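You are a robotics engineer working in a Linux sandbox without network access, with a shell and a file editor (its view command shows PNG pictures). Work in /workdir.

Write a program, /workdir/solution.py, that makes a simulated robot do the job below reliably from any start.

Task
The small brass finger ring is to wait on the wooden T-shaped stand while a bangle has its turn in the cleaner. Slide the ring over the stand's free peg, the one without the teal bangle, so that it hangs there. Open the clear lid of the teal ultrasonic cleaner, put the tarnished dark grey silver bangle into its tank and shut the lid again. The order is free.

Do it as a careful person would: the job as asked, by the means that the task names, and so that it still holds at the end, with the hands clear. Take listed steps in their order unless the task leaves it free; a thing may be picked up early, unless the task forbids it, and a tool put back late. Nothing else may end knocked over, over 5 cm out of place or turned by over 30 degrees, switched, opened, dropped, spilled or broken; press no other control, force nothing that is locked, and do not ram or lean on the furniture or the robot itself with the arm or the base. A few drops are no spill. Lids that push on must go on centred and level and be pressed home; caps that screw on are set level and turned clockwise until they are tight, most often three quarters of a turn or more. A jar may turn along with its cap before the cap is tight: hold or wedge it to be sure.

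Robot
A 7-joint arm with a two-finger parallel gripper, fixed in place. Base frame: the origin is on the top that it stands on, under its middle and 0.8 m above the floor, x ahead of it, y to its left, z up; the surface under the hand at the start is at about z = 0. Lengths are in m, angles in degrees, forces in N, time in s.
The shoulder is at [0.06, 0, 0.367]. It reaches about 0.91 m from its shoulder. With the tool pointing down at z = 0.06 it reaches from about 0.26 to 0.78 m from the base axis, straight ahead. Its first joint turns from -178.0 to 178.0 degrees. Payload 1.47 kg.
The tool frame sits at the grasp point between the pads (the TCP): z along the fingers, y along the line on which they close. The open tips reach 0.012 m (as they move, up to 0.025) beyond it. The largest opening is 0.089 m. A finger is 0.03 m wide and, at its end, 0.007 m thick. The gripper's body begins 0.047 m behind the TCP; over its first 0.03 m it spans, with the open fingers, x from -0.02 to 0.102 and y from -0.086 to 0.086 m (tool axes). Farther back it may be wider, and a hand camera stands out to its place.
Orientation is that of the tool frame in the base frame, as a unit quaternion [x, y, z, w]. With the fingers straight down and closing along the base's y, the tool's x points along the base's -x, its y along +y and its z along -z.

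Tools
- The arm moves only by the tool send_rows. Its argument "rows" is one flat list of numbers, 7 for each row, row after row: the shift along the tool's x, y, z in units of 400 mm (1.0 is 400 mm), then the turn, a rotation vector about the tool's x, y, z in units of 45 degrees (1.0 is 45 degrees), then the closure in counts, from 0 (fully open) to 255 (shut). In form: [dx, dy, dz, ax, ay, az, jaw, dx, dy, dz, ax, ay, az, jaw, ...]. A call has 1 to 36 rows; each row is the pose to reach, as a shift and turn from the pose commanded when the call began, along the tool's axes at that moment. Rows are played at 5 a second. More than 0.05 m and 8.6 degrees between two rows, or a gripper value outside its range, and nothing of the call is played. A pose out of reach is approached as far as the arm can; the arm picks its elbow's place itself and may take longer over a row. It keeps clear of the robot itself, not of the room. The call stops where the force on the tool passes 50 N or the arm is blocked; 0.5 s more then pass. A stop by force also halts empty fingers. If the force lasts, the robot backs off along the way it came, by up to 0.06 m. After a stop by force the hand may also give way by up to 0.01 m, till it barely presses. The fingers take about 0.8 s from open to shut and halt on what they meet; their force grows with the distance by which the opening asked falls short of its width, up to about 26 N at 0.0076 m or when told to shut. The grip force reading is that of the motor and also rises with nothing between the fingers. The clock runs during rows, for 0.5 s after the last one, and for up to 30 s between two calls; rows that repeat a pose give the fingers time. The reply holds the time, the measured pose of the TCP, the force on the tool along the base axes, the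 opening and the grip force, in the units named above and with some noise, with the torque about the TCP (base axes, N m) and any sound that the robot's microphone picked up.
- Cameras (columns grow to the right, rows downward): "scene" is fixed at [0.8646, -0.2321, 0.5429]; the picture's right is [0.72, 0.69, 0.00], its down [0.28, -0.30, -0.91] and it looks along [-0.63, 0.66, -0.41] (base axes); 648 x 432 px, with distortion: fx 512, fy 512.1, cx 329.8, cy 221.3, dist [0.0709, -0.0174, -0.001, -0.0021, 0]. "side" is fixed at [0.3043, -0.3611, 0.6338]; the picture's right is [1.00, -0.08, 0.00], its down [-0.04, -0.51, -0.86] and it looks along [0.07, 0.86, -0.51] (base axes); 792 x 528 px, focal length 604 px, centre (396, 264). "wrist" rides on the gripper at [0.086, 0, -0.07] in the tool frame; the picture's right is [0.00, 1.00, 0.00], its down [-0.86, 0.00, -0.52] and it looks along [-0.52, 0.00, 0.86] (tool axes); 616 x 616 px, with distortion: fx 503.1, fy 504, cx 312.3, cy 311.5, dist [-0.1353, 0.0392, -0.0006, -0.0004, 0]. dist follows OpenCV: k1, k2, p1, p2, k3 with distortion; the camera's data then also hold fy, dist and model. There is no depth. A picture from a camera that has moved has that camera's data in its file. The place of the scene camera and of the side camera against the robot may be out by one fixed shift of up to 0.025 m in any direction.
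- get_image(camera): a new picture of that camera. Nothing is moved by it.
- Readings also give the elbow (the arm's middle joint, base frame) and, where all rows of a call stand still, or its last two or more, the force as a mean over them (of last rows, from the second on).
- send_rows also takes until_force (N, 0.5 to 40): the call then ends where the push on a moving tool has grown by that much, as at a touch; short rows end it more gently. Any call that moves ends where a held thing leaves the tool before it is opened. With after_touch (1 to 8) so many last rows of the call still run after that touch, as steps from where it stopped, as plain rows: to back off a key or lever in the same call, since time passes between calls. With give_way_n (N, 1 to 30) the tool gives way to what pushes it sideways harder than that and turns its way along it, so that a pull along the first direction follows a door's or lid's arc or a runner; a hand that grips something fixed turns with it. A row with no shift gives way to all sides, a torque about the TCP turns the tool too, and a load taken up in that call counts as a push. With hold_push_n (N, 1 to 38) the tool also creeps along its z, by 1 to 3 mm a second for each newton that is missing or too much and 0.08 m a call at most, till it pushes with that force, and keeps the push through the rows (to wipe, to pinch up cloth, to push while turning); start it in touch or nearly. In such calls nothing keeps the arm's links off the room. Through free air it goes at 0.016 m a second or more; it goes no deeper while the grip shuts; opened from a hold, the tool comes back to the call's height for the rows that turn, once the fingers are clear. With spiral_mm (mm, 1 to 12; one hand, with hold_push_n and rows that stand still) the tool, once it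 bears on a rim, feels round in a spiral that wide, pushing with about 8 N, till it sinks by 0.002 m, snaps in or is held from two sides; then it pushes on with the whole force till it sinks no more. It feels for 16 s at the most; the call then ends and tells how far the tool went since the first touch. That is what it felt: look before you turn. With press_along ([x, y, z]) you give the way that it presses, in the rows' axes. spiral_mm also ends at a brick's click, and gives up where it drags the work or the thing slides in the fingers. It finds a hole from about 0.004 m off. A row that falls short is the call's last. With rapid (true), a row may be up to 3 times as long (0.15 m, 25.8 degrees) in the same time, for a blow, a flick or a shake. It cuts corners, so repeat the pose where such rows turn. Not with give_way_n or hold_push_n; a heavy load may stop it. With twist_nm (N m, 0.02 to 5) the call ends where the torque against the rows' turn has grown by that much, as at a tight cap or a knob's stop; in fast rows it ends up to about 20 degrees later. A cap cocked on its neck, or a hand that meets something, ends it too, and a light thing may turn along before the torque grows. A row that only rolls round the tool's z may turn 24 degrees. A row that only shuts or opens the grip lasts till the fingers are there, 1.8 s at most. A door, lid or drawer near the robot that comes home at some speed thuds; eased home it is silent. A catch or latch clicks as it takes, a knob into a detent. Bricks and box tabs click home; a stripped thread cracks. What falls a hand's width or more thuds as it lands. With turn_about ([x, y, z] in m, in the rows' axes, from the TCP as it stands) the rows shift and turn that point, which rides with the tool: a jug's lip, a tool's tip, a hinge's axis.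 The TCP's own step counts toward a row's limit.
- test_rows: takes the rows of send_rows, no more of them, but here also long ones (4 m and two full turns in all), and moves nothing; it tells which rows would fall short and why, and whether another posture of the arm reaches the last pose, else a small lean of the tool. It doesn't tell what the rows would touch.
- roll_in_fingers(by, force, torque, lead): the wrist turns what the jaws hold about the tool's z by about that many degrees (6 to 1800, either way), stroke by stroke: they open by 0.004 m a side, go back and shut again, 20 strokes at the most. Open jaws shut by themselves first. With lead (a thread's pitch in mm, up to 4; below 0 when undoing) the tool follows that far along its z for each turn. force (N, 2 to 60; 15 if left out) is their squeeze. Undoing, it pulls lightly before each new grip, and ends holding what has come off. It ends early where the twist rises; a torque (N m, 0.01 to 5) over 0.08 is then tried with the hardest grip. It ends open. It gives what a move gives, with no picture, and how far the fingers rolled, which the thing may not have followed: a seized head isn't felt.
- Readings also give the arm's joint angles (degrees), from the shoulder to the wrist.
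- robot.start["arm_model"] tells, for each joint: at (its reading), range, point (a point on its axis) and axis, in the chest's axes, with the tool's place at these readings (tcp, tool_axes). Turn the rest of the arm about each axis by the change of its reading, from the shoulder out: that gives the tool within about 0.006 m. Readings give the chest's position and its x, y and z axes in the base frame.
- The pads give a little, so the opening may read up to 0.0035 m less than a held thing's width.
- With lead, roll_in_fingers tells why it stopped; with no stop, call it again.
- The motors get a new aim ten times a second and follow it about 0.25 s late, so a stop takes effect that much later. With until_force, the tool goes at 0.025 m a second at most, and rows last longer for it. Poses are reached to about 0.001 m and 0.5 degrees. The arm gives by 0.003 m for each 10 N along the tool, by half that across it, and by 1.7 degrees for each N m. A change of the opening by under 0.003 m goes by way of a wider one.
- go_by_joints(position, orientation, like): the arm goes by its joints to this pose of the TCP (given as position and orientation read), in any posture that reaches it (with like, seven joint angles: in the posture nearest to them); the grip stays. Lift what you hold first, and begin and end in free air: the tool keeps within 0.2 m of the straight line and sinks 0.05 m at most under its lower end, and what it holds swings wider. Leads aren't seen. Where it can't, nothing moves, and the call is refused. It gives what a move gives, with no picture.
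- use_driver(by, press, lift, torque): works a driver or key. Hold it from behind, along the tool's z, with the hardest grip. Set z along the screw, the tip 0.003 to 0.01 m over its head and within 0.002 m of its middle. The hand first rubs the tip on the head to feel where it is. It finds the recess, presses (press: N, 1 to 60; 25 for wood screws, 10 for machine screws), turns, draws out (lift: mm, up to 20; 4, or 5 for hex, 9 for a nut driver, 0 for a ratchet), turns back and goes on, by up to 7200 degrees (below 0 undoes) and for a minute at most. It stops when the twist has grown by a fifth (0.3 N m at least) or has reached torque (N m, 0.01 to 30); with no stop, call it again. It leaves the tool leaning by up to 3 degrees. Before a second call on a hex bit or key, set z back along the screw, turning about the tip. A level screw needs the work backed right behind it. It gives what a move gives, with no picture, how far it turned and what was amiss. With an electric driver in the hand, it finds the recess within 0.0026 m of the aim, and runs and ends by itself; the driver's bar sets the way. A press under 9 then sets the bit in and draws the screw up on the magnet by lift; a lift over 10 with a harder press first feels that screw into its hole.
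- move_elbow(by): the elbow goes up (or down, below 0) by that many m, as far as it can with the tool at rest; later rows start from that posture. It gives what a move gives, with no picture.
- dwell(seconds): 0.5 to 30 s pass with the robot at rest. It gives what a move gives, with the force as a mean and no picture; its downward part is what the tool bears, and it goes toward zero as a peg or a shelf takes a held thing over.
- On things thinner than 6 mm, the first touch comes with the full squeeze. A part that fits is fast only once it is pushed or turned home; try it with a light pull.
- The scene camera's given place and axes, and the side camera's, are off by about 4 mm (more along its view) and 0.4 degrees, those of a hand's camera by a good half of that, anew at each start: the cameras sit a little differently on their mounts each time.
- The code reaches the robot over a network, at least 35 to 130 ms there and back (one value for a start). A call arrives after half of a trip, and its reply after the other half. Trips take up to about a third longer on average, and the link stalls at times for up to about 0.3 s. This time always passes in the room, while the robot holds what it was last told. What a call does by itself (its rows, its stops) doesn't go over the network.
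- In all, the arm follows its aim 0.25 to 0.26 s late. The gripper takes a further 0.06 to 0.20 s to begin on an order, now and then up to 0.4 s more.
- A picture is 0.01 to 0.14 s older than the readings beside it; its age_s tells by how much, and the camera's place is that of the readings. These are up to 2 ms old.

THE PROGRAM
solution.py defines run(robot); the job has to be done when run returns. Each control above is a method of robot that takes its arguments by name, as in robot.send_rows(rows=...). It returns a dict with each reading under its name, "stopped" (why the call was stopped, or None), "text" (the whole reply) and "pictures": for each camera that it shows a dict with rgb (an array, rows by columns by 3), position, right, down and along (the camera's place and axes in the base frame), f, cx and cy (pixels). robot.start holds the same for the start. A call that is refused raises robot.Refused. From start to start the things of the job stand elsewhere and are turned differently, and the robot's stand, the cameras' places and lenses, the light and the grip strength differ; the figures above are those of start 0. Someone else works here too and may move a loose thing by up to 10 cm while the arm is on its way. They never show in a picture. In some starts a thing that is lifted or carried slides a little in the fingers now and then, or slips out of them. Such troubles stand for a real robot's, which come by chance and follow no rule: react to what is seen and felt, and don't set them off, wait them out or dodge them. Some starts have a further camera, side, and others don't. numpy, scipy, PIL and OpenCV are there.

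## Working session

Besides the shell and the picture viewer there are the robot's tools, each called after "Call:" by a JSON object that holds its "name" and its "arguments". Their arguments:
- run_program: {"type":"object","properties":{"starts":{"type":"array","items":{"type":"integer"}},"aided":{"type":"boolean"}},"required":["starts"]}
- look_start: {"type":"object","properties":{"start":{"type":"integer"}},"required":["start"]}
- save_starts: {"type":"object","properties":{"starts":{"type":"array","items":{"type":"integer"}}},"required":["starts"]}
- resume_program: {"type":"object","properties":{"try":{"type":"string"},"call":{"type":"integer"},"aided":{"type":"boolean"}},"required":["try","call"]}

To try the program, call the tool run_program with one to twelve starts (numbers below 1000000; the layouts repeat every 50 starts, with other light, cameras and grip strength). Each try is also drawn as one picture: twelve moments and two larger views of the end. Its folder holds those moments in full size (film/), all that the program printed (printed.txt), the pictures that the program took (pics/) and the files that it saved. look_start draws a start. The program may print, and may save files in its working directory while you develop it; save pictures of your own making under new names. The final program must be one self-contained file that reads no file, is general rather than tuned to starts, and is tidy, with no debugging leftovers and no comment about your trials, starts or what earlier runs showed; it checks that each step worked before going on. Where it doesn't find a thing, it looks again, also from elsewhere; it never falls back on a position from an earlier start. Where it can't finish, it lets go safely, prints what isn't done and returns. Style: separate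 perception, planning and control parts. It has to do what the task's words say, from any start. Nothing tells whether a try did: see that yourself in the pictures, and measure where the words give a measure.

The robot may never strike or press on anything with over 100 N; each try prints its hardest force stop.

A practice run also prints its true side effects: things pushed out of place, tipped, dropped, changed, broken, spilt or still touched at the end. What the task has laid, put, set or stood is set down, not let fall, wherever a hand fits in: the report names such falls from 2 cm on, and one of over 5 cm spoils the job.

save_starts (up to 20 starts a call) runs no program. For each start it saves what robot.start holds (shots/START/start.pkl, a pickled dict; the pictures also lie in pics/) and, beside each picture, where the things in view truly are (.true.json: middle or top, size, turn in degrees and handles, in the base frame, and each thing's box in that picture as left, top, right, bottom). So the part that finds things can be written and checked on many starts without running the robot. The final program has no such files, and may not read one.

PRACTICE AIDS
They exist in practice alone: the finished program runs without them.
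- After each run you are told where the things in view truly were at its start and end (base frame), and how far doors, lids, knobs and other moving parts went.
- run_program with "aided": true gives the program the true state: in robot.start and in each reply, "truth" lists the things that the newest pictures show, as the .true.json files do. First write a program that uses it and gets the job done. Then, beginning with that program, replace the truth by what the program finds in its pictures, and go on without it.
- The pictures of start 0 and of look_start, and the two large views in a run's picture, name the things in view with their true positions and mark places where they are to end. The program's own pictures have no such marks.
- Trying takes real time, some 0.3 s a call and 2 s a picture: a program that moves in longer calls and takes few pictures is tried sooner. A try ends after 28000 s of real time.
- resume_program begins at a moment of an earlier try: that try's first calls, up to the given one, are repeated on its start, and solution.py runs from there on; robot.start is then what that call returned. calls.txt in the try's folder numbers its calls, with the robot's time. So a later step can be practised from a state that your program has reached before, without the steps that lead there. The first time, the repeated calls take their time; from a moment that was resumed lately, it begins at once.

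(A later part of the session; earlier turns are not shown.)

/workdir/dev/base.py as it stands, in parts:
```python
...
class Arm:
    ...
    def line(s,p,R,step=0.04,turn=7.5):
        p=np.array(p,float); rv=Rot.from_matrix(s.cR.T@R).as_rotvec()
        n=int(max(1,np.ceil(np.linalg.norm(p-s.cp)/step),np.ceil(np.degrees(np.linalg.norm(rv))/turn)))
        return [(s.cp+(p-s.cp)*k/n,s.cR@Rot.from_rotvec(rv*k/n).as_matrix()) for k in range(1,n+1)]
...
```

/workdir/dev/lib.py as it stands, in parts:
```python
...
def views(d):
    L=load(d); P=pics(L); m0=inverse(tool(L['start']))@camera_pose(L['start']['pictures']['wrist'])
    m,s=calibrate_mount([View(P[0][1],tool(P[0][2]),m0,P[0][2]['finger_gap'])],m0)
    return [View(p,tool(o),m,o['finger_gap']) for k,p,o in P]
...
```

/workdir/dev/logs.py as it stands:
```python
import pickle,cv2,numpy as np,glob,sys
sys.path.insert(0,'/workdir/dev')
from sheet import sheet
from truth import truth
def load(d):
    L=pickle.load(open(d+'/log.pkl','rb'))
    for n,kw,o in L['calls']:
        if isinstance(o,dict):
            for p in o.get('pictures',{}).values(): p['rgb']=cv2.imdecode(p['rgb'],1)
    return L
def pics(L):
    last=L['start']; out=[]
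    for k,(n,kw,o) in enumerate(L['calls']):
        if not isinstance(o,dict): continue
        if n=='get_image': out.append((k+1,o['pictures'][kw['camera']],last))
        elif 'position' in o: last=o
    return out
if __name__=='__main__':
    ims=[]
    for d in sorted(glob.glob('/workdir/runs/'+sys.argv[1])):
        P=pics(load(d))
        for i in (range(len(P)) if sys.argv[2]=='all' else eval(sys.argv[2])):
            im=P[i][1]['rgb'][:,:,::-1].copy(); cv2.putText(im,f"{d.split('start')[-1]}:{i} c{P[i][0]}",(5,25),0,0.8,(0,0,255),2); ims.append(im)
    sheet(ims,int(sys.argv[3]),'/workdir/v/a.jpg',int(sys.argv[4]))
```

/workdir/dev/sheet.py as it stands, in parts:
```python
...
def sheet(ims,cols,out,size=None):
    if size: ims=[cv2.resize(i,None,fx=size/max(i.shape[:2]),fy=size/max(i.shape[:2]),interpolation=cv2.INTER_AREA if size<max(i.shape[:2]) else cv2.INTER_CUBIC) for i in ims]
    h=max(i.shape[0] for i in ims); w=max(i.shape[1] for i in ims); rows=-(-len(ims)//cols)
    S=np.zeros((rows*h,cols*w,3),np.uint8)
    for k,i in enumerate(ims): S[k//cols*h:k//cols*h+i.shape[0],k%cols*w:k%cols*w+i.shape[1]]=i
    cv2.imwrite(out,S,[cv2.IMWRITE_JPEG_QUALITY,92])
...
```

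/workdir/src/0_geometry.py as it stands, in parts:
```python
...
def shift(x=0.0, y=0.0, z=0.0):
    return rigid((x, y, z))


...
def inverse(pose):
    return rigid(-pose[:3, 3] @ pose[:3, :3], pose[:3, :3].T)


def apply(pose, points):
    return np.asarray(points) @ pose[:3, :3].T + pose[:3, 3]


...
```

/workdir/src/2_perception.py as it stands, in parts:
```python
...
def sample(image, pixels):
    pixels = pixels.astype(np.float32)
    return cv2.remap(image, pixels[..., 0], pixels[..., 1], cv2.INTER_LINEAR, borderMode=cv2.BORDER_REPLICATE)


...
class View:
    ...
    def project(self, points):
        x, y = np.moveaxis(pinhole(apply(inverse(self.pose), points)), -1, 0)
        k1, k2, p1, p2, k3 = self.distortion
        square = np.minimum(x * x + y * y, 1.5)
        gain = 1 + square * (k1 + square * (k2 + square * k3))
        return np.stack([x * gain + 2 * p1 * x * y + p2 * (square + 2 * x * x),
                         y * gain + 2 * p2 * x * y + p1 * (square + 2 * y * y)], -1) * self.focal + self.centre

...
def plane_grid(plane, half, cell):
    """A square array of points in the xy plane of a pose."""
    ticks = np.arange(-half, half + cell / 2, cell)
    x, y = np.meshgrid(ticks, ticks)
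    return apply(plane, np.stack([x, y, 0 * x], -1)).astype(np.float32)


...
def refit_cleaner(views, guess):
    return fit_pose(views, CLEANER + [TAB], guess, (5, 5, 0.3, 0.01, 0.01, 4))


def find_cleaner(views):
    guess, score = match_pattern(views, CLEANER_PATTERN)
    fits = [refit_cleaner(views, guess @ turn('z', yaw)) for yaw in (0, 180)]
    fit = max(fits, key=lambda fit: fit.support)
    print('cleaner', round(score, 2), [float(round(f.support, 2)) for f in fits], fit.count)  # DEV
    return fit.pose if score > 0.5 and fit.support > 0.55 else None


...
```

```bash
cd /workdir/dev && cat > t12.py <<'E'
from lib import *
d='/workdir/runs/019_start13'; V=views(d); c=find_cleaner(V[1:3]); ims=[]
for i,v in enumerate(V):
    f=refit_cleaner([v],c)
    if f.support>0.7 and f.count>250 and v.pose[2,3]<0.4:
        g=plane_grid(f.pose@shift(-0.06,0,0.092),0.075,0.00025)
        im=sample(v.rgb[:,:,::-1].copy(),v.project(g))[::-1].copy()
        for x in (-0.074,-0.080,-0.086,-0.092):
            u=int((x+0.06+0.075)/0.00025); cv2.line(im,(u,280),(u,320),(255,0,255),1)
        cv2.putText(im,str(i)+str(apply(inverse(f.pose),v.pose[:3,3]).round(2)),(5,20),0,0.6,(0,0,255),2)
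        ims.append(im)
sheet(ims[:3],3,'/workdir/v/a.jpg',600)
E
python t12.py; grep -A6 "== shut_lid" ../runs/019_start17/dev.txt | cut -c1-150;  grep -B4 "== shut_lid" ../runs/019_start17/dev.txt | cut -c1-150; grep -B3 -A3 "inspect: there" ../runs/019_start19/dev.txt | cut -c1-150
```

```text
cleaner 0.81 [0.82, 0.61] 341
== shut_lid
    swings [(0, 0, 0.148), (0, 15, 0.15), (0, 25, 0.169)]
shut_lid: there is no clear way to where the hand has to go
    travel [557.7 325.7 235.8] [ 179.9  -13.2 -101.7] [ 38.  37.  -2.  79.  -8.  74. 141.] legs 3
  cleaner [559.8 360.2  -0.4] [ 0.  0. -0.] support 0.82 317
    tab [-0.  -1.4 -0.1] [ 0. -0.  0.] support 0.28 58 contrast 0.75
    swings [(0, 0, 0.148), (0, 15, 0.15), (0, 25, 0.169)]
    tank touch [-0.4 -0.7  1. ]
    travel [530.1 337.  230.6] [179.9 -31.2  35.6] [ 36.  15.  -0. 130.  -1.   4.   0.] legs 2
  cleaner [560.  359.9  -0.3] [ 0.   0.  -0.1] support 0.84 325
    tank [(0.3499999940395355, array([-0., -1., -0.]))]
== shut_lid
  stand [440.9 441.6   1.5] [0.2 1.3 0. ] support 0.95 462
    teal 1.00 0.00
    travel [602.9 355.9 205. ] [-180.   -66.1   90.1] [  13.   40.    6.   99.   83.   58. -134.] legs 1
inspect: there is no clear way to where the hand has to go
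    travel [596.1 -11.4 197.2] [179.9 -31.1  92.9] [ -15.   28.    3.  104.   33.   61. -124.] legs 1
    ring [0.592  0.0286 0.002 ] strength 1.67 support 1.00 96 [0.129 0.069] mismatch 0.11
    travel [595.7 -51.2 184.3] [179.9   3.9 -87. ] [ -7.  24.  -0. 110.   5.  47.  77.] legs 4
```

View /workdir/v/a.jpg

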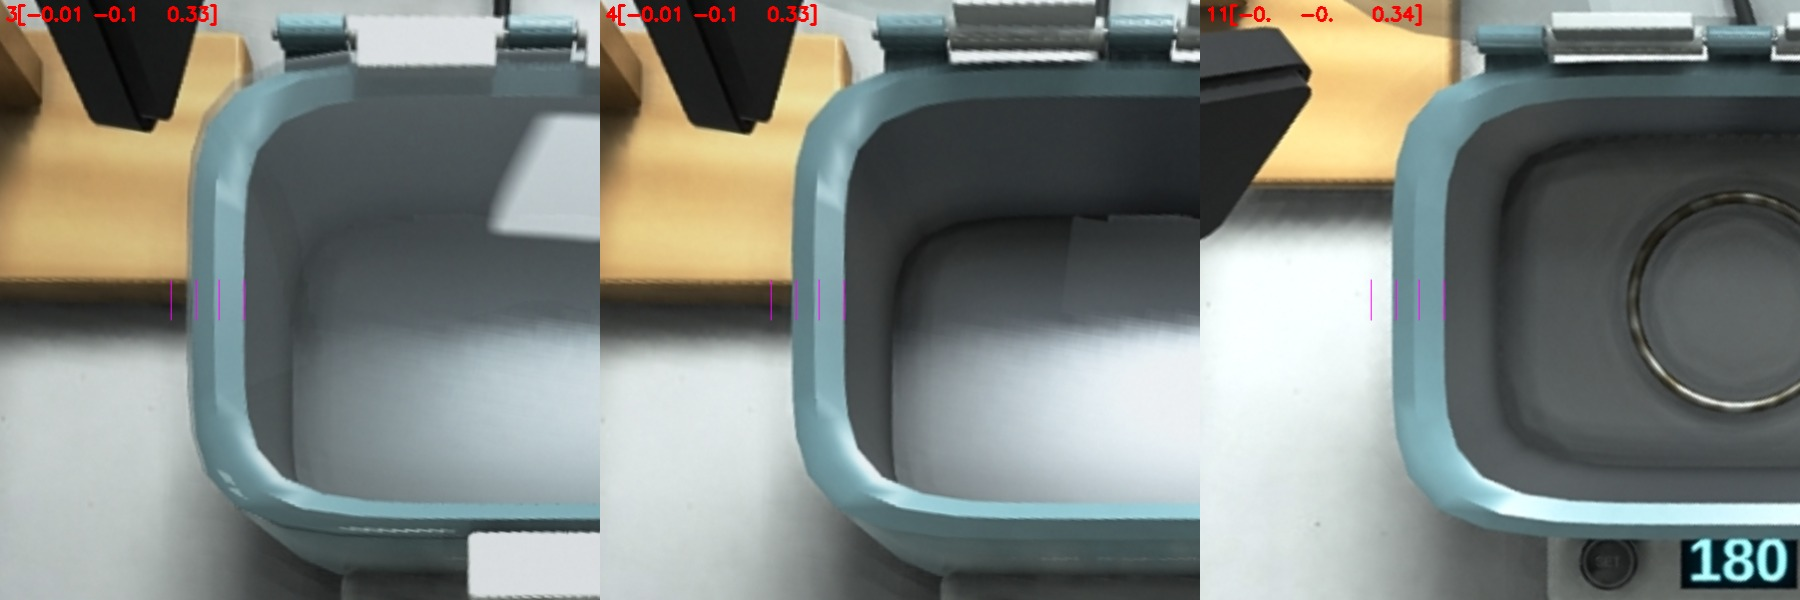

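```bash
cd /workdir && wc -l src/*.py && cat src/0_geometry.py src/1_models.py
```

```text
  108 src/0_geometry.py
  132 src/1_models.py
  382 src/2_perception.py
  347 src/3_planning.py
   94 src/4_control.py
  392 src/5_task.py
 1455 total
"""Put a bangle into an ultrasonic cleaner and hang a ring on a T-shaped stand.

Lengths are in m and poses are 4x4 matrices. The cleaner and the stand each have a frame
with its origin on the table under their middle, x to their right and y to their back.
"""
import collections
import functools
import itertools

import cv2
import numpy as np
from scipy.spatial.transform import Rotation


class Trouble(Exception):
    """A step did not work out."""


# ------------------------------------------------------------------------------ geometry

def unit(v):
    v = np.asarray(v, float)
    return v / (np.linalg.norm(v, axis=-1, keepdims=True) + 1e-12)


def rigid(position=(0, 0, 0), rotation=np.eye(3)):
    pose = np.eye(4)
    pose[:3, :3], pose[:3, 3] = rotation, position
    return pose


def shift(x=0.0, y=0.0, z=0.0):
    return rigid((x, y, z))


def turn(axis, degrees):
    return rigid(rotation=Rotation.from_euler(axis, degrees, degrees=True).as_matrix())


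def twist(vector):
    """Pose from a shift and a rotation vector."""
    return rigid(vector[:3], cv2.Rodrigues(np.array(vector[3:], float))[0])


def untwist(pose):
    return np.r_[pose[:3, 3], Rotation.from_matrix(pose[:3, :3]).as_rotvec()]


def inverse(pose):
    return rigid(-pose[:3, 3] @ pose[:3, :3], pose[:3, :3].T)


def apply(pose, points):
    return np.asarray(points) @ pose[:3, :3].T + pose[:3, 3]


def separation(a, b):
    """Distance and angle in degrees between two poses."""
    step = untwist(inverse(a) @ b)
    return np.linalg.norm(step[:3]), np.degrees(np.linalg.norm(step[3:]))


def blend(a, b, share):
    """The pose at a share of the straight way from one pose to another."""
    return a @ twist(untwist(inverse(a) @ b) * share)


def heading(vector):
    return np.degrees(np.arctan2(vector[1], vector[0]))


def wrap(degrees):
    return (degrees + 180) % 360 - 180


def circle(count):
    angles = (np.arange(count) + 0.5) * 2 * np.pi / count
    return np.c_[np.cos(angles), np.sin(angles), np.zeros(count)]


def lattice(box, step):
    """Points that fill a box (x0, x1, y0, y1, z0, z1), corners included."""
    ticks = [np.linspace(a, b, int(np.ceil((b - a) / step)) + 1) for a, b in np.reshape(box, (3, 2))]
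    return np.stack(np.meshgrid(*ticks), -1).reshape(-1, 3)


def corners(box):
    return lattice(box, 100)


def box_distance(points, box):
    """Signed distance of points from a box."""
    low, high = np.reshape(box, (3, 2)).T
    outside = np.maximum(low - points, points - high)
    return np.linalg.norm(np.maximum(outside, 0), axis=-1) + np.minimum(outside.max(-1), 0)


def pinhole(points):
    return points[..., :2] / np.maximum(points[..., 2:], 1e-3)


def in_polygon(points, polygon):
    """Which points lie in a convex polygon with anticlockwise corners."""
    side, offset = np.roll(polygon, -1, 0) - polygon, points[:, None] - polygon
    return (side[:, 0] * offset[..., 1] > side[:, 1] * offset[..., 0]).all(1)


DOWN = turn('x', 180)


# -------------------------------------------------------------------------------- models

class Solid:
    """Convex parts, given by their corners, that stand out from their ground in a tone."""

    def __init__(self, tone, *parts):
        self.tone, self.parts = tone, parts

    def outline(self, camera):
        """Points of the silhouette seen from a camera pose, and points just outside them."""
        to_camera = inverse(camera)
        hulls = []
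        for part in self.parts:
            flat = pinhole(apply(to_camera, part)).astype(np.float32)
            order = cv2.convexHull(flat, returnPoints=False)[:, 0]
            hulls.append((part[order], flat[order]))
        points, beyond = [np.zeros((0, 3))], [np.zeros((0, 3))]
        for hull, flat in hulls:
            marks = np.r_[0, np.cumsum(np.linalg.norm(np.roll(flat, -1, 0) - flat, axis=1))]
            spots = np.arange(0.004, min(marks[-1], 6), 0.008)
            side = np.searchsorted(marks, spots) - 1
            along = (np.roll(hull, -1, 0) - hull)[side]
            edge = hull[side] + along * ((spots - marks[side]) / np.diff(marks)[side])[:, None]
            outside = edge + 1e-4 * unit(np.cross(along, edge - camera[:3, 3]))
            for _, other in hulls:
                if other is not flat:
                    free = ~in_polygon(pinhole(apply(to_camera, outside)), other)
                    edge, outside = edge[free], outside[free]
            points.append(edge)
            beyond.append(outside)
        return np.vstack(points), np.vstack(beyond)


class Hoop:
    """A ring of round wire about the z axis, with its yellowness and ruddiness."""

    tone = 'tint'

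    def __init__(self, name, radius, wire, colour, colour_slack):
        self.name, self.radius, self.wire = name, radius, wire
        self.colour, self.colour_slack = colour, colour_slack
        self.width = 2 * (radius + wire)

    def outline(self, camera):
        spokes = circle(48)
        core = spokes * self.radius
        across = unit(np.cross(np.cross([0, 0, 1], spokes), core - camera[:3, 3]))
        core, across = np.r_[core, core], np.r_[across, -across]
        return core + across * self.wire, core + across * (self.wire + 1e-4)


def rod(start, end, radius):
    """Corners of a rod that lies across the x axis."""
    start, end = np.array(start), np.array(end)
    rim = radius * circle(12)[:, :2] @ [[1, 0, 0], np.cross(unit(end - start), [1, 0, 0])]
    return np.r_[start + rim, end + rim]


def tank_edge(margin):
    """The edge of the tank's opening, widened by a margin."""
    spokes = circle(64)
    return np.sign(spokes) * abs(spokes) ** 0.417 * [0.074 + margin, 0.051 + margin, 0] + [0, 0, 0.092]


RING = Hoop('ring', 0.010, 0.002, (0.12, 0.07), (0.085, 0.08))
BANGLE = Hoop('bangle', 0.032, 0.002, (0.015, 0.002), (0.045, 0.03))

TANK_FLOOR = 0.035
HINGE = shift(0, 0.064, 0.095)
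LID_OPEN = 98
TAB = Solid('light', corners([-0.018, 0.018, -0.076, -0.059, 0.0935, 0.097]))
CLEANER = [Solid('red', tank_edge(0)), Solid('dark', corners([-0.018, 0.018, -0.089, -0.071, 0.0345, 0.0345]))]
CLEANER_BOXES = [[-0.088, 0.088, -0.063, 0.07, 0, 0.098], [-0.054, 0.054, -0.099, -0.06, 0, 0.038]]
LID_BOXES = [[-0.088, 0.088, -0.062, 0.064, 0.092, 0.098], [-0.018, 0.018, -0.076, -0.059, 0.093, 0.098]]
BEHIND_BOX = [-2, 2, 0.215, 2, 0, 2]
CLEANER_PATTERN = [('teal', 0.092, [(tank_edge(0.005), 1), (tank_edge(-0.008), -0.5), (tank_edge(-0.02), -0.5)])]

PEG_X = 0.052
PEG = np.array([[0, 0.014, 0.212], [0, -0.0292, 0.212], [0, -0.0375, 0.218]])  # root, bend, tip
STAND_BOXES = [[-0.0745, 0.0745, -0.042, 0.042, 0, 0.015], [-0.0095, 0.0095, 0.016, 0.031, 0.015, 0.2],
               [-0.0745, 0.0745, 0.014, 0.033, 0.2, 0.2235]]
PEGS_BOX = [-0.088, 0.088, -0.04, 0.014, 0.15, 0.226]
STAND = [Solid('warm', *map(corners, STAND_BOXES),
               *[rod(PEG[k] + [x, 0, 0], PEG[k + 1] + [x, 0, 0], 0.003) for x in (-PEG_X, PEG_X) for k in (0, 1)])]
STAND_PATTERN = [('wood', 0.015, [(lattice([-0.07, 0.07, -0.038, 0.038, 0, 0], 0.008), 0.5),
                                  (lattice([-0.08, 0.08, -0.05, -0.05, 0, 0], 0.004), -0.25),
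                                  (lattice([-0.083, -0.083, -0.04, 0.04, 0, 0], 0.004), -0.125),
                                  (lattice([0.083, 0.083, -0.04, 0.04, 0, 0], 0.004), -0.125)]),
                 ('wood', 0.2235, [(lattice([-0.07, 0.07, 0.018, 0.029, 0, 0], 0.004), 0.5),
                                   (lattice([-0.08, 0.08, 0.044, 0.044, 0, 0], 0.004), -0.25)])]

WIDE_OPEN = 0.0889


def fingertip(gap):
    """How far the fingertips reach beyond the TCP at an opening."""
    return np.sqrt(0.055 ** 2 - ((gap - 0.018) / 2) ** 2) - 0.0299


def fingers(gap):
    """Pads, plates and ribs of both fingers in the tool frame."""
    parts = []
    for half, inner, outer, end, rounding in ((0.0148, 0.0002, 0.003, 0.00095, 0.003),
                                              (0.01615, 0.002, 0.0071, 0.00025, 0.0035),
                                              (0.008, 0.004, 0.0134, 0.0126, 0.001)):
        arc = circle(16)[:4, :2] * rounding + [half - rounding, -end - rounding]
        profile = np.r_[arc, [[half, -0.039]]]
        plate = np.array([(side * x, y + gap / 2, z + fingertip(gap))
                          for x, z in profile for side in (-1, 1) for y in (inner, outer)])
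        parts += [plate, plate * [1, -1, 1]]
    return Solid('dark', *parts)


def hand_boxes(gap):
    """Boxes in the tool frame round the fingers, their linkage, the body, the camera and the wrist."""
    y, z = gap / 2, fingertip(gap)
    half = [[-0.0162, 0.0162, y, y + 0.0071, z - 0.039, z],
            [-0.009, 0.009, y, y + 0.0134, z - 0.045, z - 0.0126],
            [-0.019, 0.019, y, y + 0.02, z - 0.052, z - 0.038],
            [-0.019, 0.019, y, y + 0.035, z - 0.066, z - 0.05],
            [-0.02, 0.02, 0, max(y + 0.042, 0.052), -0.09, z - 0.064]]
    mirrored = [[x0, x1, -y1, -y0, z0, z1] for x0, x1, y0, y1, z0, z1 in half]
    return half + mirrored + [[-0.05, 0.04, -0.052, 0.052, -0.15, -0.08], [0.04, 0.102, -0.018, 0.018, -0.14, -0.05],
                              [-0.045, 0.045, -0.045, 0.045, -0.29, -0.15]]


@functools.lru_cache(maxsize=32)
def hand_points(gap):
    boxes = hand_boxes(gap)
    return np.vstack([lattice(box, 0.005 if box[5] > -0.02 else 0.015) for box in boxes])
```

```bash
cd /workdir && cat src/3_planning.py
```

```text
# ------------------------------------------------------------------------------ planning

TRAVEL_HEIGHT = 0.14
CARRY_HEIGHT = 0.035
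SQUEEZE = 0.004
THREADING = [(-0.046, 0.2215), (-0.0375, 0.218), (-0.0292, 0.213), (-0.01, 0.212), (-0.01, 0.2095)]  # y and z on the stand


class Kinematics:
    """The arm's joint chain. Postures are seven joint angles in degrees."""

    EASY = np.array([0, 20, 0, 110, 0, 50, 0.])
    STIFFNESS = np.array([0, 0.2, 2, 0.2, 0.3, 0.05, 0.05])
    MARGINS = np.array([[30, 20, 30, 10, 30, 100, 30], [30, 20, 30, 10, 30, 20, 30]])

    def __init__(self, start):
        model = start['arm_model']
        chest = rigid(start['chest position'], np.transpose(start['chest axes']))
        self.known = np.array(model['at'])
        self.low, self.high = np.transpose(model['range'])
        self.points = apply(chest, model['point'])
        self.axes = unit(np.array(model['axis']) @ chest[:3, :3].T)
        self.tool = chest @ rigid(model['tcp'], np.transpose(model['tool_axes']))
        self.shoulder, elbow, wrist = self.points[[0, 3, 5]]
        sideways, self.hand_length = np.split(apply(inverse(self.tool), wrist), [2])
        self.span = sum(map(np.linalg.norm, (elbow - self.shoulder, wrist - elbow, sideways)))

    def chain(self, posture):
        """The joints' points and axes and the tool's pose."""
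        moved, points, axes = np.eye(4), [], []
        for point, axis, angle in zip(self.points, self.axes, np.radians(posture - self.known)):
            points.append(apply(moved, point))
            axes.append(moved[:3, :3] @ axis)
            rotation = cv2.Rodrigues(axis * angle)[0]
            moved = moved @ rigid(point - rotation @ point, rotation)
        return np.array(points), np.array(axes), moved @ self.tool

    def _crowding(self, posture):
        return posture - np.clip(posture, self.low + self.MARGINS[0], self.high - self.MARGINS[1])

    def strain(self, posture):
        """How awkward a posture is: far from the easy one or near the joints' limits."""
        return (self.STIFFNESS @ (posture - self.EASY) ** 2 + 20 * np.sum(self._crowding(posture) ** 2)) / 1e4

    def refine(self, pose, posture):
        """The least strained posture near the given one that reaches the pose, or None."""
        for _ in range(40):
            points, axes, tool = self.chain(posture)
            error = np.r_[pose[:3, 3] - tool[:3, 3], 0.3 * cv2.Rodrigues(pose[:3, :3] @ tool[:3, :3].T)[0].ravel()]
            jacobian = np.c_[np.cross(axes, tool[:3, 3] - points), 0.3 * axes].T * np.radians(1)
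            crowding = self._crowding(posture)
            pull = self.STIFFNESS * (posture - self.EASY) + 20 * crowding
            give = self.STIFFNESS + 20 * (crowding != 0) + 0.5
            weight = 1e9
            step = np.linalg.solve(weight * jacobian.T @ jacobian + np.diag(give), weight * jacobian.T @ error - pull)
            posture = np.clip(posture + step / max(1, abs(step).max() / 20), self.low + 1, self.high - 1)
            if abs(step).max() < 0.5:
                break
        return posture if np.linalg.norm(error) < 0.003 else None

    def follow(self, poses, posture):
        """The postures that lead on from one through some poses, or None."""
        postures = []
        for pose in poses:
            posture = None if posture is None else self.refine(pose, posture)
            postures.append(posture)
        return None if posture is None else postures

    def solve(self, pose):
        """The least strained posture that reaches the pose, or None."""
        if np.linalg.norm(pose[:3, 3] + pose[:3, 2] * self.hand_length - self.shoulder) > self.span - 0.006:
            return None
        bearing = heading(pose[:3, 3] - self.shoulder)
        found = []
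        for forearm in (0, -70, 70):
            seed = self.EASY + [bearing, 0, 0, 0, forearm, 0, 0]
            roll = inverse(self.chain(seed)[2]) @ pose
            seed[6] = np.clip(heading([roll[0, 0] + roll[1, 1], roll[1, 0] - roll[0, 1]]), -160, 160)
            found.append(self.refine(pose, seed))
        return min((posture for posture in found if posture is not None), key=self.strain, default=None)


class World:
    """What is known of the bench."""

    def __init__(self):
        self.cleaner = self.stand = None
        self.lid = 0.0
        self.sightings = {RING: [], BANGLE: []}

    def obstacles(self):
        """Pairs of a frame and boxes in it."""
        known = []
        if self.cleaner is not None:
            known.append((self.cleaner, CLEANER_BOXES + [BEHIND_BOX]))
            known.append((self.cleaner @ lid_turn(self.lid), LID_BOXES))
        if self.stand is not None:
            known.append((self.stand, STAND_BOXES + [PEGS_BOX]))
        return known


# hold: the hoop's pose in the tool frame; yaw: the tool's turn about the hoop's axis;
# square: whether the hoop is held level, across its middle.
Grasp = collections.namedtuple('Grasp', 'hold yaw lean opening width square')


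def tool_at(place, grasp):
    """The tool's pose for a grasp on a hoop that lies at a place."""
    return place @ turn('z', grasp.yaw) @ DOWN @ inverse(grasp.hold)


def grasps_on(hoop):
    """All grasps worth trying: across the hoop or on the bangle's wire, upright or leaning."""
    styles = [(0, hoop.width + (0.0085 if hoop is RING else 0.012), hoop.width)]
    if hoop is BANGLE:
        styles += [(side * hoop.radius, 0.018, 2 * hoop.wire) for side in (-1, 1)]
    for offset, opening, width in styles:
        for lean in (0, 8, -8, 15, -15, 22, -22, 30, -30, 40, -40, 50, -50):
            corner = shift(-0.015 * np.sign(lean), 0, fingertip(width))
            hold = corner @ turn('y', -lean) @ shift(0.0008 * np.sign(lean), offset, -hoop.wire)
            for yaw in range(0, 360, 15):
                yield Grasp(hold, yaw, lean, opening, width, offset == 0 and lean == 0)


def lowest(pose, gap):
    """The height of the hand's lowest point."""
    return apply(pose, hand_points(gap))[:, 2].min()


def at_height(pose, gap, height):
    """The pose moved up or down until the hand's lowest point is at a height."""
    return shift(z=height - lowest(pose, gap)) @ pose


def drawn_back(pose, gap, height):
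    """The pose drawn back along the tool, by 3 cm at least, until the hand's lowest point is at a height."""
    return pose @ shift(z=min(-0.03, (height - lowest(pose, gap)) / pose[2, 2]))


def lid_turn(angle):
    return HINGE @ turn('x', -angle) @ inverse(HINGE)


class LidSwing:
    """Poses in which the fingers cage the lid's tab, in line with the lid."""

    OPENING, CAGE = 0.024, 0.012

    def __init__(self, cleaner, roll, lean):
        self.hinge, self.roll, self.lean = cleaner @ HINGE, roll, lean

    def at(self, angle, back=0.0):
        """The pose at a lid angle, drawn back from the tab by a distance."""
        lean = np.interp(angle, [20, 90], [0, self.lean])
        radius = np.interp(angle, [8, 24], [0.129, 0.118]) + 0.016 * abs(np.sin(np.radians(lean))) + back
        dip = np.interp(angle, [0, 30], [10, 0])
        return (self.hinge @ turn('x', -angle) @ shift(y=-radius) @ turn('x', -dip) @ turn('z', -lean)
                @ turn('x', -90) @ turn('z', self.roll) @ shift(z=-0.025))

    def clear_of(self, angle):
        """A pose in free air before the tab."""
        pose = self.at(angle, 0.06)
        return at_height(pose, self.OPENING, max(TRAVEL_HEIGHT, lowest(pose, self.OPENING)))

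    def arc(self, start, end):
        return [self.at(angle) for angle in np.linspace(start, end, int(abs(end - start) / 2) + 2)]

    def angle_of(self, tool):
        _, y, z = apply(inverse(self.hinge) @ tool, [0, 0, 0.025])
        return heading([-y, z])


def at_stand(stand, x, y, z, pitch=20):
    """A pose that faces the stand, pitched down; 20 degrees suit both a peg's shaft and its raised end."""
    return stand @ shift(x, y, z) @ turn('x', -90 - pitch) @ turn('z', -90)


class Planner:
    """Chooses viewpoints, grasps and routes that the arm reaches and that keep clear."""

    CLUTTER_HEIGHT = 0.1

    def __init__(self, kinematics, world, mount):
        self.kinematics, self.world, self.mount = kinematics, world, mount

    def room(self, points):
        """The least distance from points to the known obstacles."""
        least = np.inf
        for frame, boxes in self.world.obstacles():
            local = apply(inverse(frame), points)
            least = min(least, *[box_distance(local, box).min() for box in boxes])
        return least

    def forearm_room(self, posture):
        joints = self.kinematics.chain(posture)[0]
        forearm = np.linspace(joints[3], joints[5], 8)[2:]
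        return min(self.room(forearm), forearm[:, 2].min() - self.CLUTTER_HEIGHT) - 0.05

    def travel_room(self, posture, gap):
        """The room round hand and forearm, with everything low on the bench counted as taken."""
        hand = apply(self.kinematics.chain(posture)[2], hand_points(gap))
        column = box_distance(hand - self.kinematics.shoulder, [-0.07, 0.07, -0.07, 0.07, -1, 0.07]).min()
        return min(self.room(hand), hand[:, 2].min() - self.CLUTTER_HEIGHT, column, self.forearm_room(posture))

    def route(self, start, end, gap):
        """The postures to go through, by the joints, from one posture to another."""
        def tucked(posture):
            bearing = heading(self.kinematics.chain(posture)[2][:3, 3] - self.kinematics.shoulder)
            return np.array([bearing, -30, 0, 140, 0, 35, posture[6]])

        def raised(height, *postures):
            higher = [self.kinematics.refine(shift(z=height) @ self.kinematics.chain(posture)[2], posture) for posture in postures]
            return [posture for posture in higher if posture is not None]

        def divided(path, step):
            return [posture for a, b in zip(path, path[1:])
                    for posture in np.linspace(a, b, int(abs(b - a).max() / step) + 2)[1:]]

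        needed = min(0.025, self.travel_room(start, gap) - 0.003, self.travel_room(end, gap) - 0.003)
        for vias in ([], raised(0.05, (start + end) / 2), raised(0.12, (start + end) / 2), raised(0.1, start, end),
                     [tucked(start)], [tucked(end)], [tucked(start), tucked(end)],
                     [*raised(0.1, start), tucked(start), tucked(end), *raised(0.1, end)]):
            if all(self.travel_room(posture, gap) >= needed for posture in divided([start, *vias, end], 5)):
                return divided([start, *vias, end], 60)
        return None

    def ranked(self, choices, posture, gap):
        """Of (pose, penalty) pairs, the clear and reachable (pose, posture) pairs, best first."""
        rated = []
        for pose, penalty in sorted(choices, key=lambda choice: choice[1]):
            goal = self.kinematics.solve(pose) if len(rated) < 12 else None
            if goal is not None and self.travel_room(goal, gap) > 0.02:
                rated.append((penalty + self.kinematics.strain(goal) + abs(goal - posture).max() / 2000, pose, goal))
        return [entry[1:] for entry in sorted(rated, key=lambda entry: entry[0])]

    def camera_on(self, target, distance, yaw, pitch):
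        """The tool's pose from which the camera sees a target, pitched from straight down towards yaw."""
        camera = shift(*target) @ turn('z', yaw) @ turn('y', -pitch) @ DOWN @ turn('z', 90) @ shift(z=-distance)
        return camera @ inverse(self.mount)

    def survey_poses(self, tool):
        """High views all over the arm's reach, those nearest to the tool first."""
        own = heading(tool[:3, 3] - self.kinematics.shoulder)
        for bearing in sorted(range(-75, 76, 30), key=lambda bearing: abs(bearing - np.clip(own, -30, 30) - 1)):
            target = apply(shift(*self.kinematics.shoulder[:2]) @ turn('z', bearing), [0.5, 0, 0])
            yield self.camera_on(target, 0.53, bearing, 9)

    def viewpoints(self, target, distance, direction, unlike=None):
        """Poses that show a target, with penalties for straying from a direction and for a blocked sight.

        Those that see it from much the same side as the view given as unlike are left out.
        """
        bearing = heading(np.subtract(target, self.kinematics.shoulder))
        for yaw, pitch, extra in itertools.product(bearing + np.arange(-135, 136, 45), (-35, -18, 0, 18, 35), (0, 0.08)):
            pose = self.camera_on(target, distance + extra, yaw, pitch)
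            camera = pose @ self.mount
            if unlike is None or -camera[:3, 2] @ unit(unlike.pose[:3, 3] - target) < np.cos(np.radians(22)):
                blocked = self.room(np.linspace(target, camera[:3, 3], 30)[3:]) < 0.008
                yield pose, np.linalg.norm(camera[:3, 2] + unit(direction)) + 3 * extra + blocked

    def grasp(self, hoop, place, goal, space, failed):
        """The grasp that is least likely to disturb anything and needs little turning towards a goal pose."""
        rated = []
        for grasp in grasps_on(hoop):
            pose = tool_at(place, grasp)
            cost = (0 if grasp.square else 1.5 + abs(grasp.lean) / 20) + abs(wrap(heading(pose[:, 0]) - heading(goal[:, 0]))) / 400
            cost += sum(grasp.width == other.width and abs(wrap(2 * (grasp.yaw - other.yaw))) < 50
                        for spot, other in failed if separation(spot, place)[0] < 0.005)
            if pose[2, 2] < -0.5 and lowest(pose, grasp.opening) > -0.003:
                rated.append((cost, grasp, pose))
        best, least = None, np.inf
        for cost, grasp, pose in sorted(rated, key=lambda entry: entry[0]):
            hand = apply(pose, hand_points(grasp.opening))
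            cost += space.doubts(hand[hand[:, 2] < self.CLUTTER_HEIGHT]) / 40 if cost < least else 0
            if cost < least:
                way_in = [hand + 0.006 * place[:3, 2]] + [hand - back * pose[:3, 2] for back in (0.02, 0.05, 0.09)]
                room = self.room(np.vstack(way_in))
                postures = room > 0.004 and self.descent(pose, grasp.opening)
                cost += max(map(self.kinematics.strain, postures)) + 30 * max(0, 0.02 - room) if postures else np.inf
            if cost < least:
                best, least = grasp, cost
        if best is None:
            raise Trouble(f'the {hoop.name} lies where the hand cannot take it')
        print('    grasp', best[1:], 'cost %.2f' % least)  # DEV
        return best

    def descent(self, pose, gap):
        """The postures at the bottom and top of a descent along the tool to a pose, or None."""
        postures = self.kinematics.follow([pose, drawn_back(pose, gap, TRAVEL_HEIGHT)], self.kinematics.solve(pose))
        if postures and self.forearm_room(postures[0]) > 0 and self.travel_room(postures[1], gap) > 0.012:
            return postures
        return None

    def handy_spot(self, hoop, grasp, near, space):
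        """The tool's pose for laying a held hoop on a bare place nearby that the arm reaches with ease."""
        patch = np.vstack([circle(32) * radius for radius in np.arange(0.005, hoop.width / 2 + 0.035, 0.006)])
        rated = []
        for step in lattice([-0.3, 0.3, -0.3, 0.3, 0, 0], 0.02):
            spot = shift(*(near[:2, 3] + step[:2]), hoop.wire)
            radius = np.linalg.norm(spot[:2, 3] - self.kinematics.shoulder[:2])
            cost = 20 * space.doubts(apply(spot, patch)) / len(patch) + np.linalg.norm(step)
            cost += 10 * max(0, abs(radius - 0.48) - 0.15) + 30 * max(0, 0.08 - self.room(spot[None, :3, 3]))
            rated.append((cost, spot))
        for _, spot in sorted(rated, key=lambda entry: entry[0])[:60]:
            pose = tool_at(spot, grasp._replace(yaw=heading(near[:, 1]) + 90))
            if self.room(apply(pose, hand_points(grasp.opening))) > 0.015 and self.descent(pose, grasp.opening):
                return pose
        raise Trouble(f'there is no place to lay the {hoop.name} down')

    def low_path(self, start, posture, end, hoop, grasp, space):
        """Poses that carry a hoop just above bare table to beneath an end pose, or None."""
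        end = at_height(end, grasp.width, CARRY_HEIGHT)
        across = unit(np.cross(end[:3, 3] - start[:3, 3], [0, 0, 1]))
        load = np.r_[hand_points(grasp.width), apply(grasp.hold, circle(24) * hoop.width / 2)]
        best, least = None, 2.5
        for bow in (0, 0.04, -0.04, 0.08, -0.08, 0.13, -0.13):
            path = [shift(*across * bow * np.sin(np.pi * share)) @ blend(start, end, share) for share in np.linspace(0, 1, 13)[1:]]
            swept = np.vstack([apply(pose, load) for pose in path])
            cost = space.doubts(swept[swept[:, 2] < self.CLUTTER_HEIGHT]) / 100 + 3 * abs(bow)
            print('      bow', bow, 'cost %.2f room %.3f' % (cost, self.room(swept)))  # DEV
            postures = cost < least and self.room(swept) > 0.008 and self.kinematics.follow(path, posture)
            cost += max(map(self.kinematics.strain, postures)) if postures else np.inf
            if cost < least:
                best, least = path, cost
        print('    low path', best is not None, 'cost %.2f' % least)  # DEV
        return best

    def lid_swing(self):
        """The way of holding the tab that is easiest on the arm over the lid's whole travel."""
        rated = []
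        for roll in (0, 180):
            for lean in (0, 15, -15, 25, -25):
                swing = LidSwing(self.world.cleaner, roll, lean)
                poses = [swing.at(angle) for angle in np.linspace(0, LID_OPEN, 8)] + [swing.at(LID_OPEN, 0.06)]
                postures = self.kinematics.follow(poses, self.kinematics.solve(poses[0]))
                if postures and self.ranked([(poses[-1], 0)], postures[-1], swing.OPENING):
                    hand = np.vstack([apply(inverse(self.world.stand) @ pose, hand_points(swing.OPENING)) for pose in poses])
                    room = min(box_distance(hand, box).min() for box in STAND_BOXES + [PEGS_BOX])
                    strain = np.mean([self.kinematics.strain(posture) for posture in postures])
                    if room > 0.01:
                        rated.append((strain + abs(lean) / 1000 + 10 * max(0, 0.04 - room), swing))
        if not rated:
            raise Trouble('the arm cannot follow the lid')
        print('    swings', [(s.roll, s.lean, float(round(c, 3))) for c, s in rated])  # DEV
        return min(rated, key=lambda entry: entry[0])[1]
```

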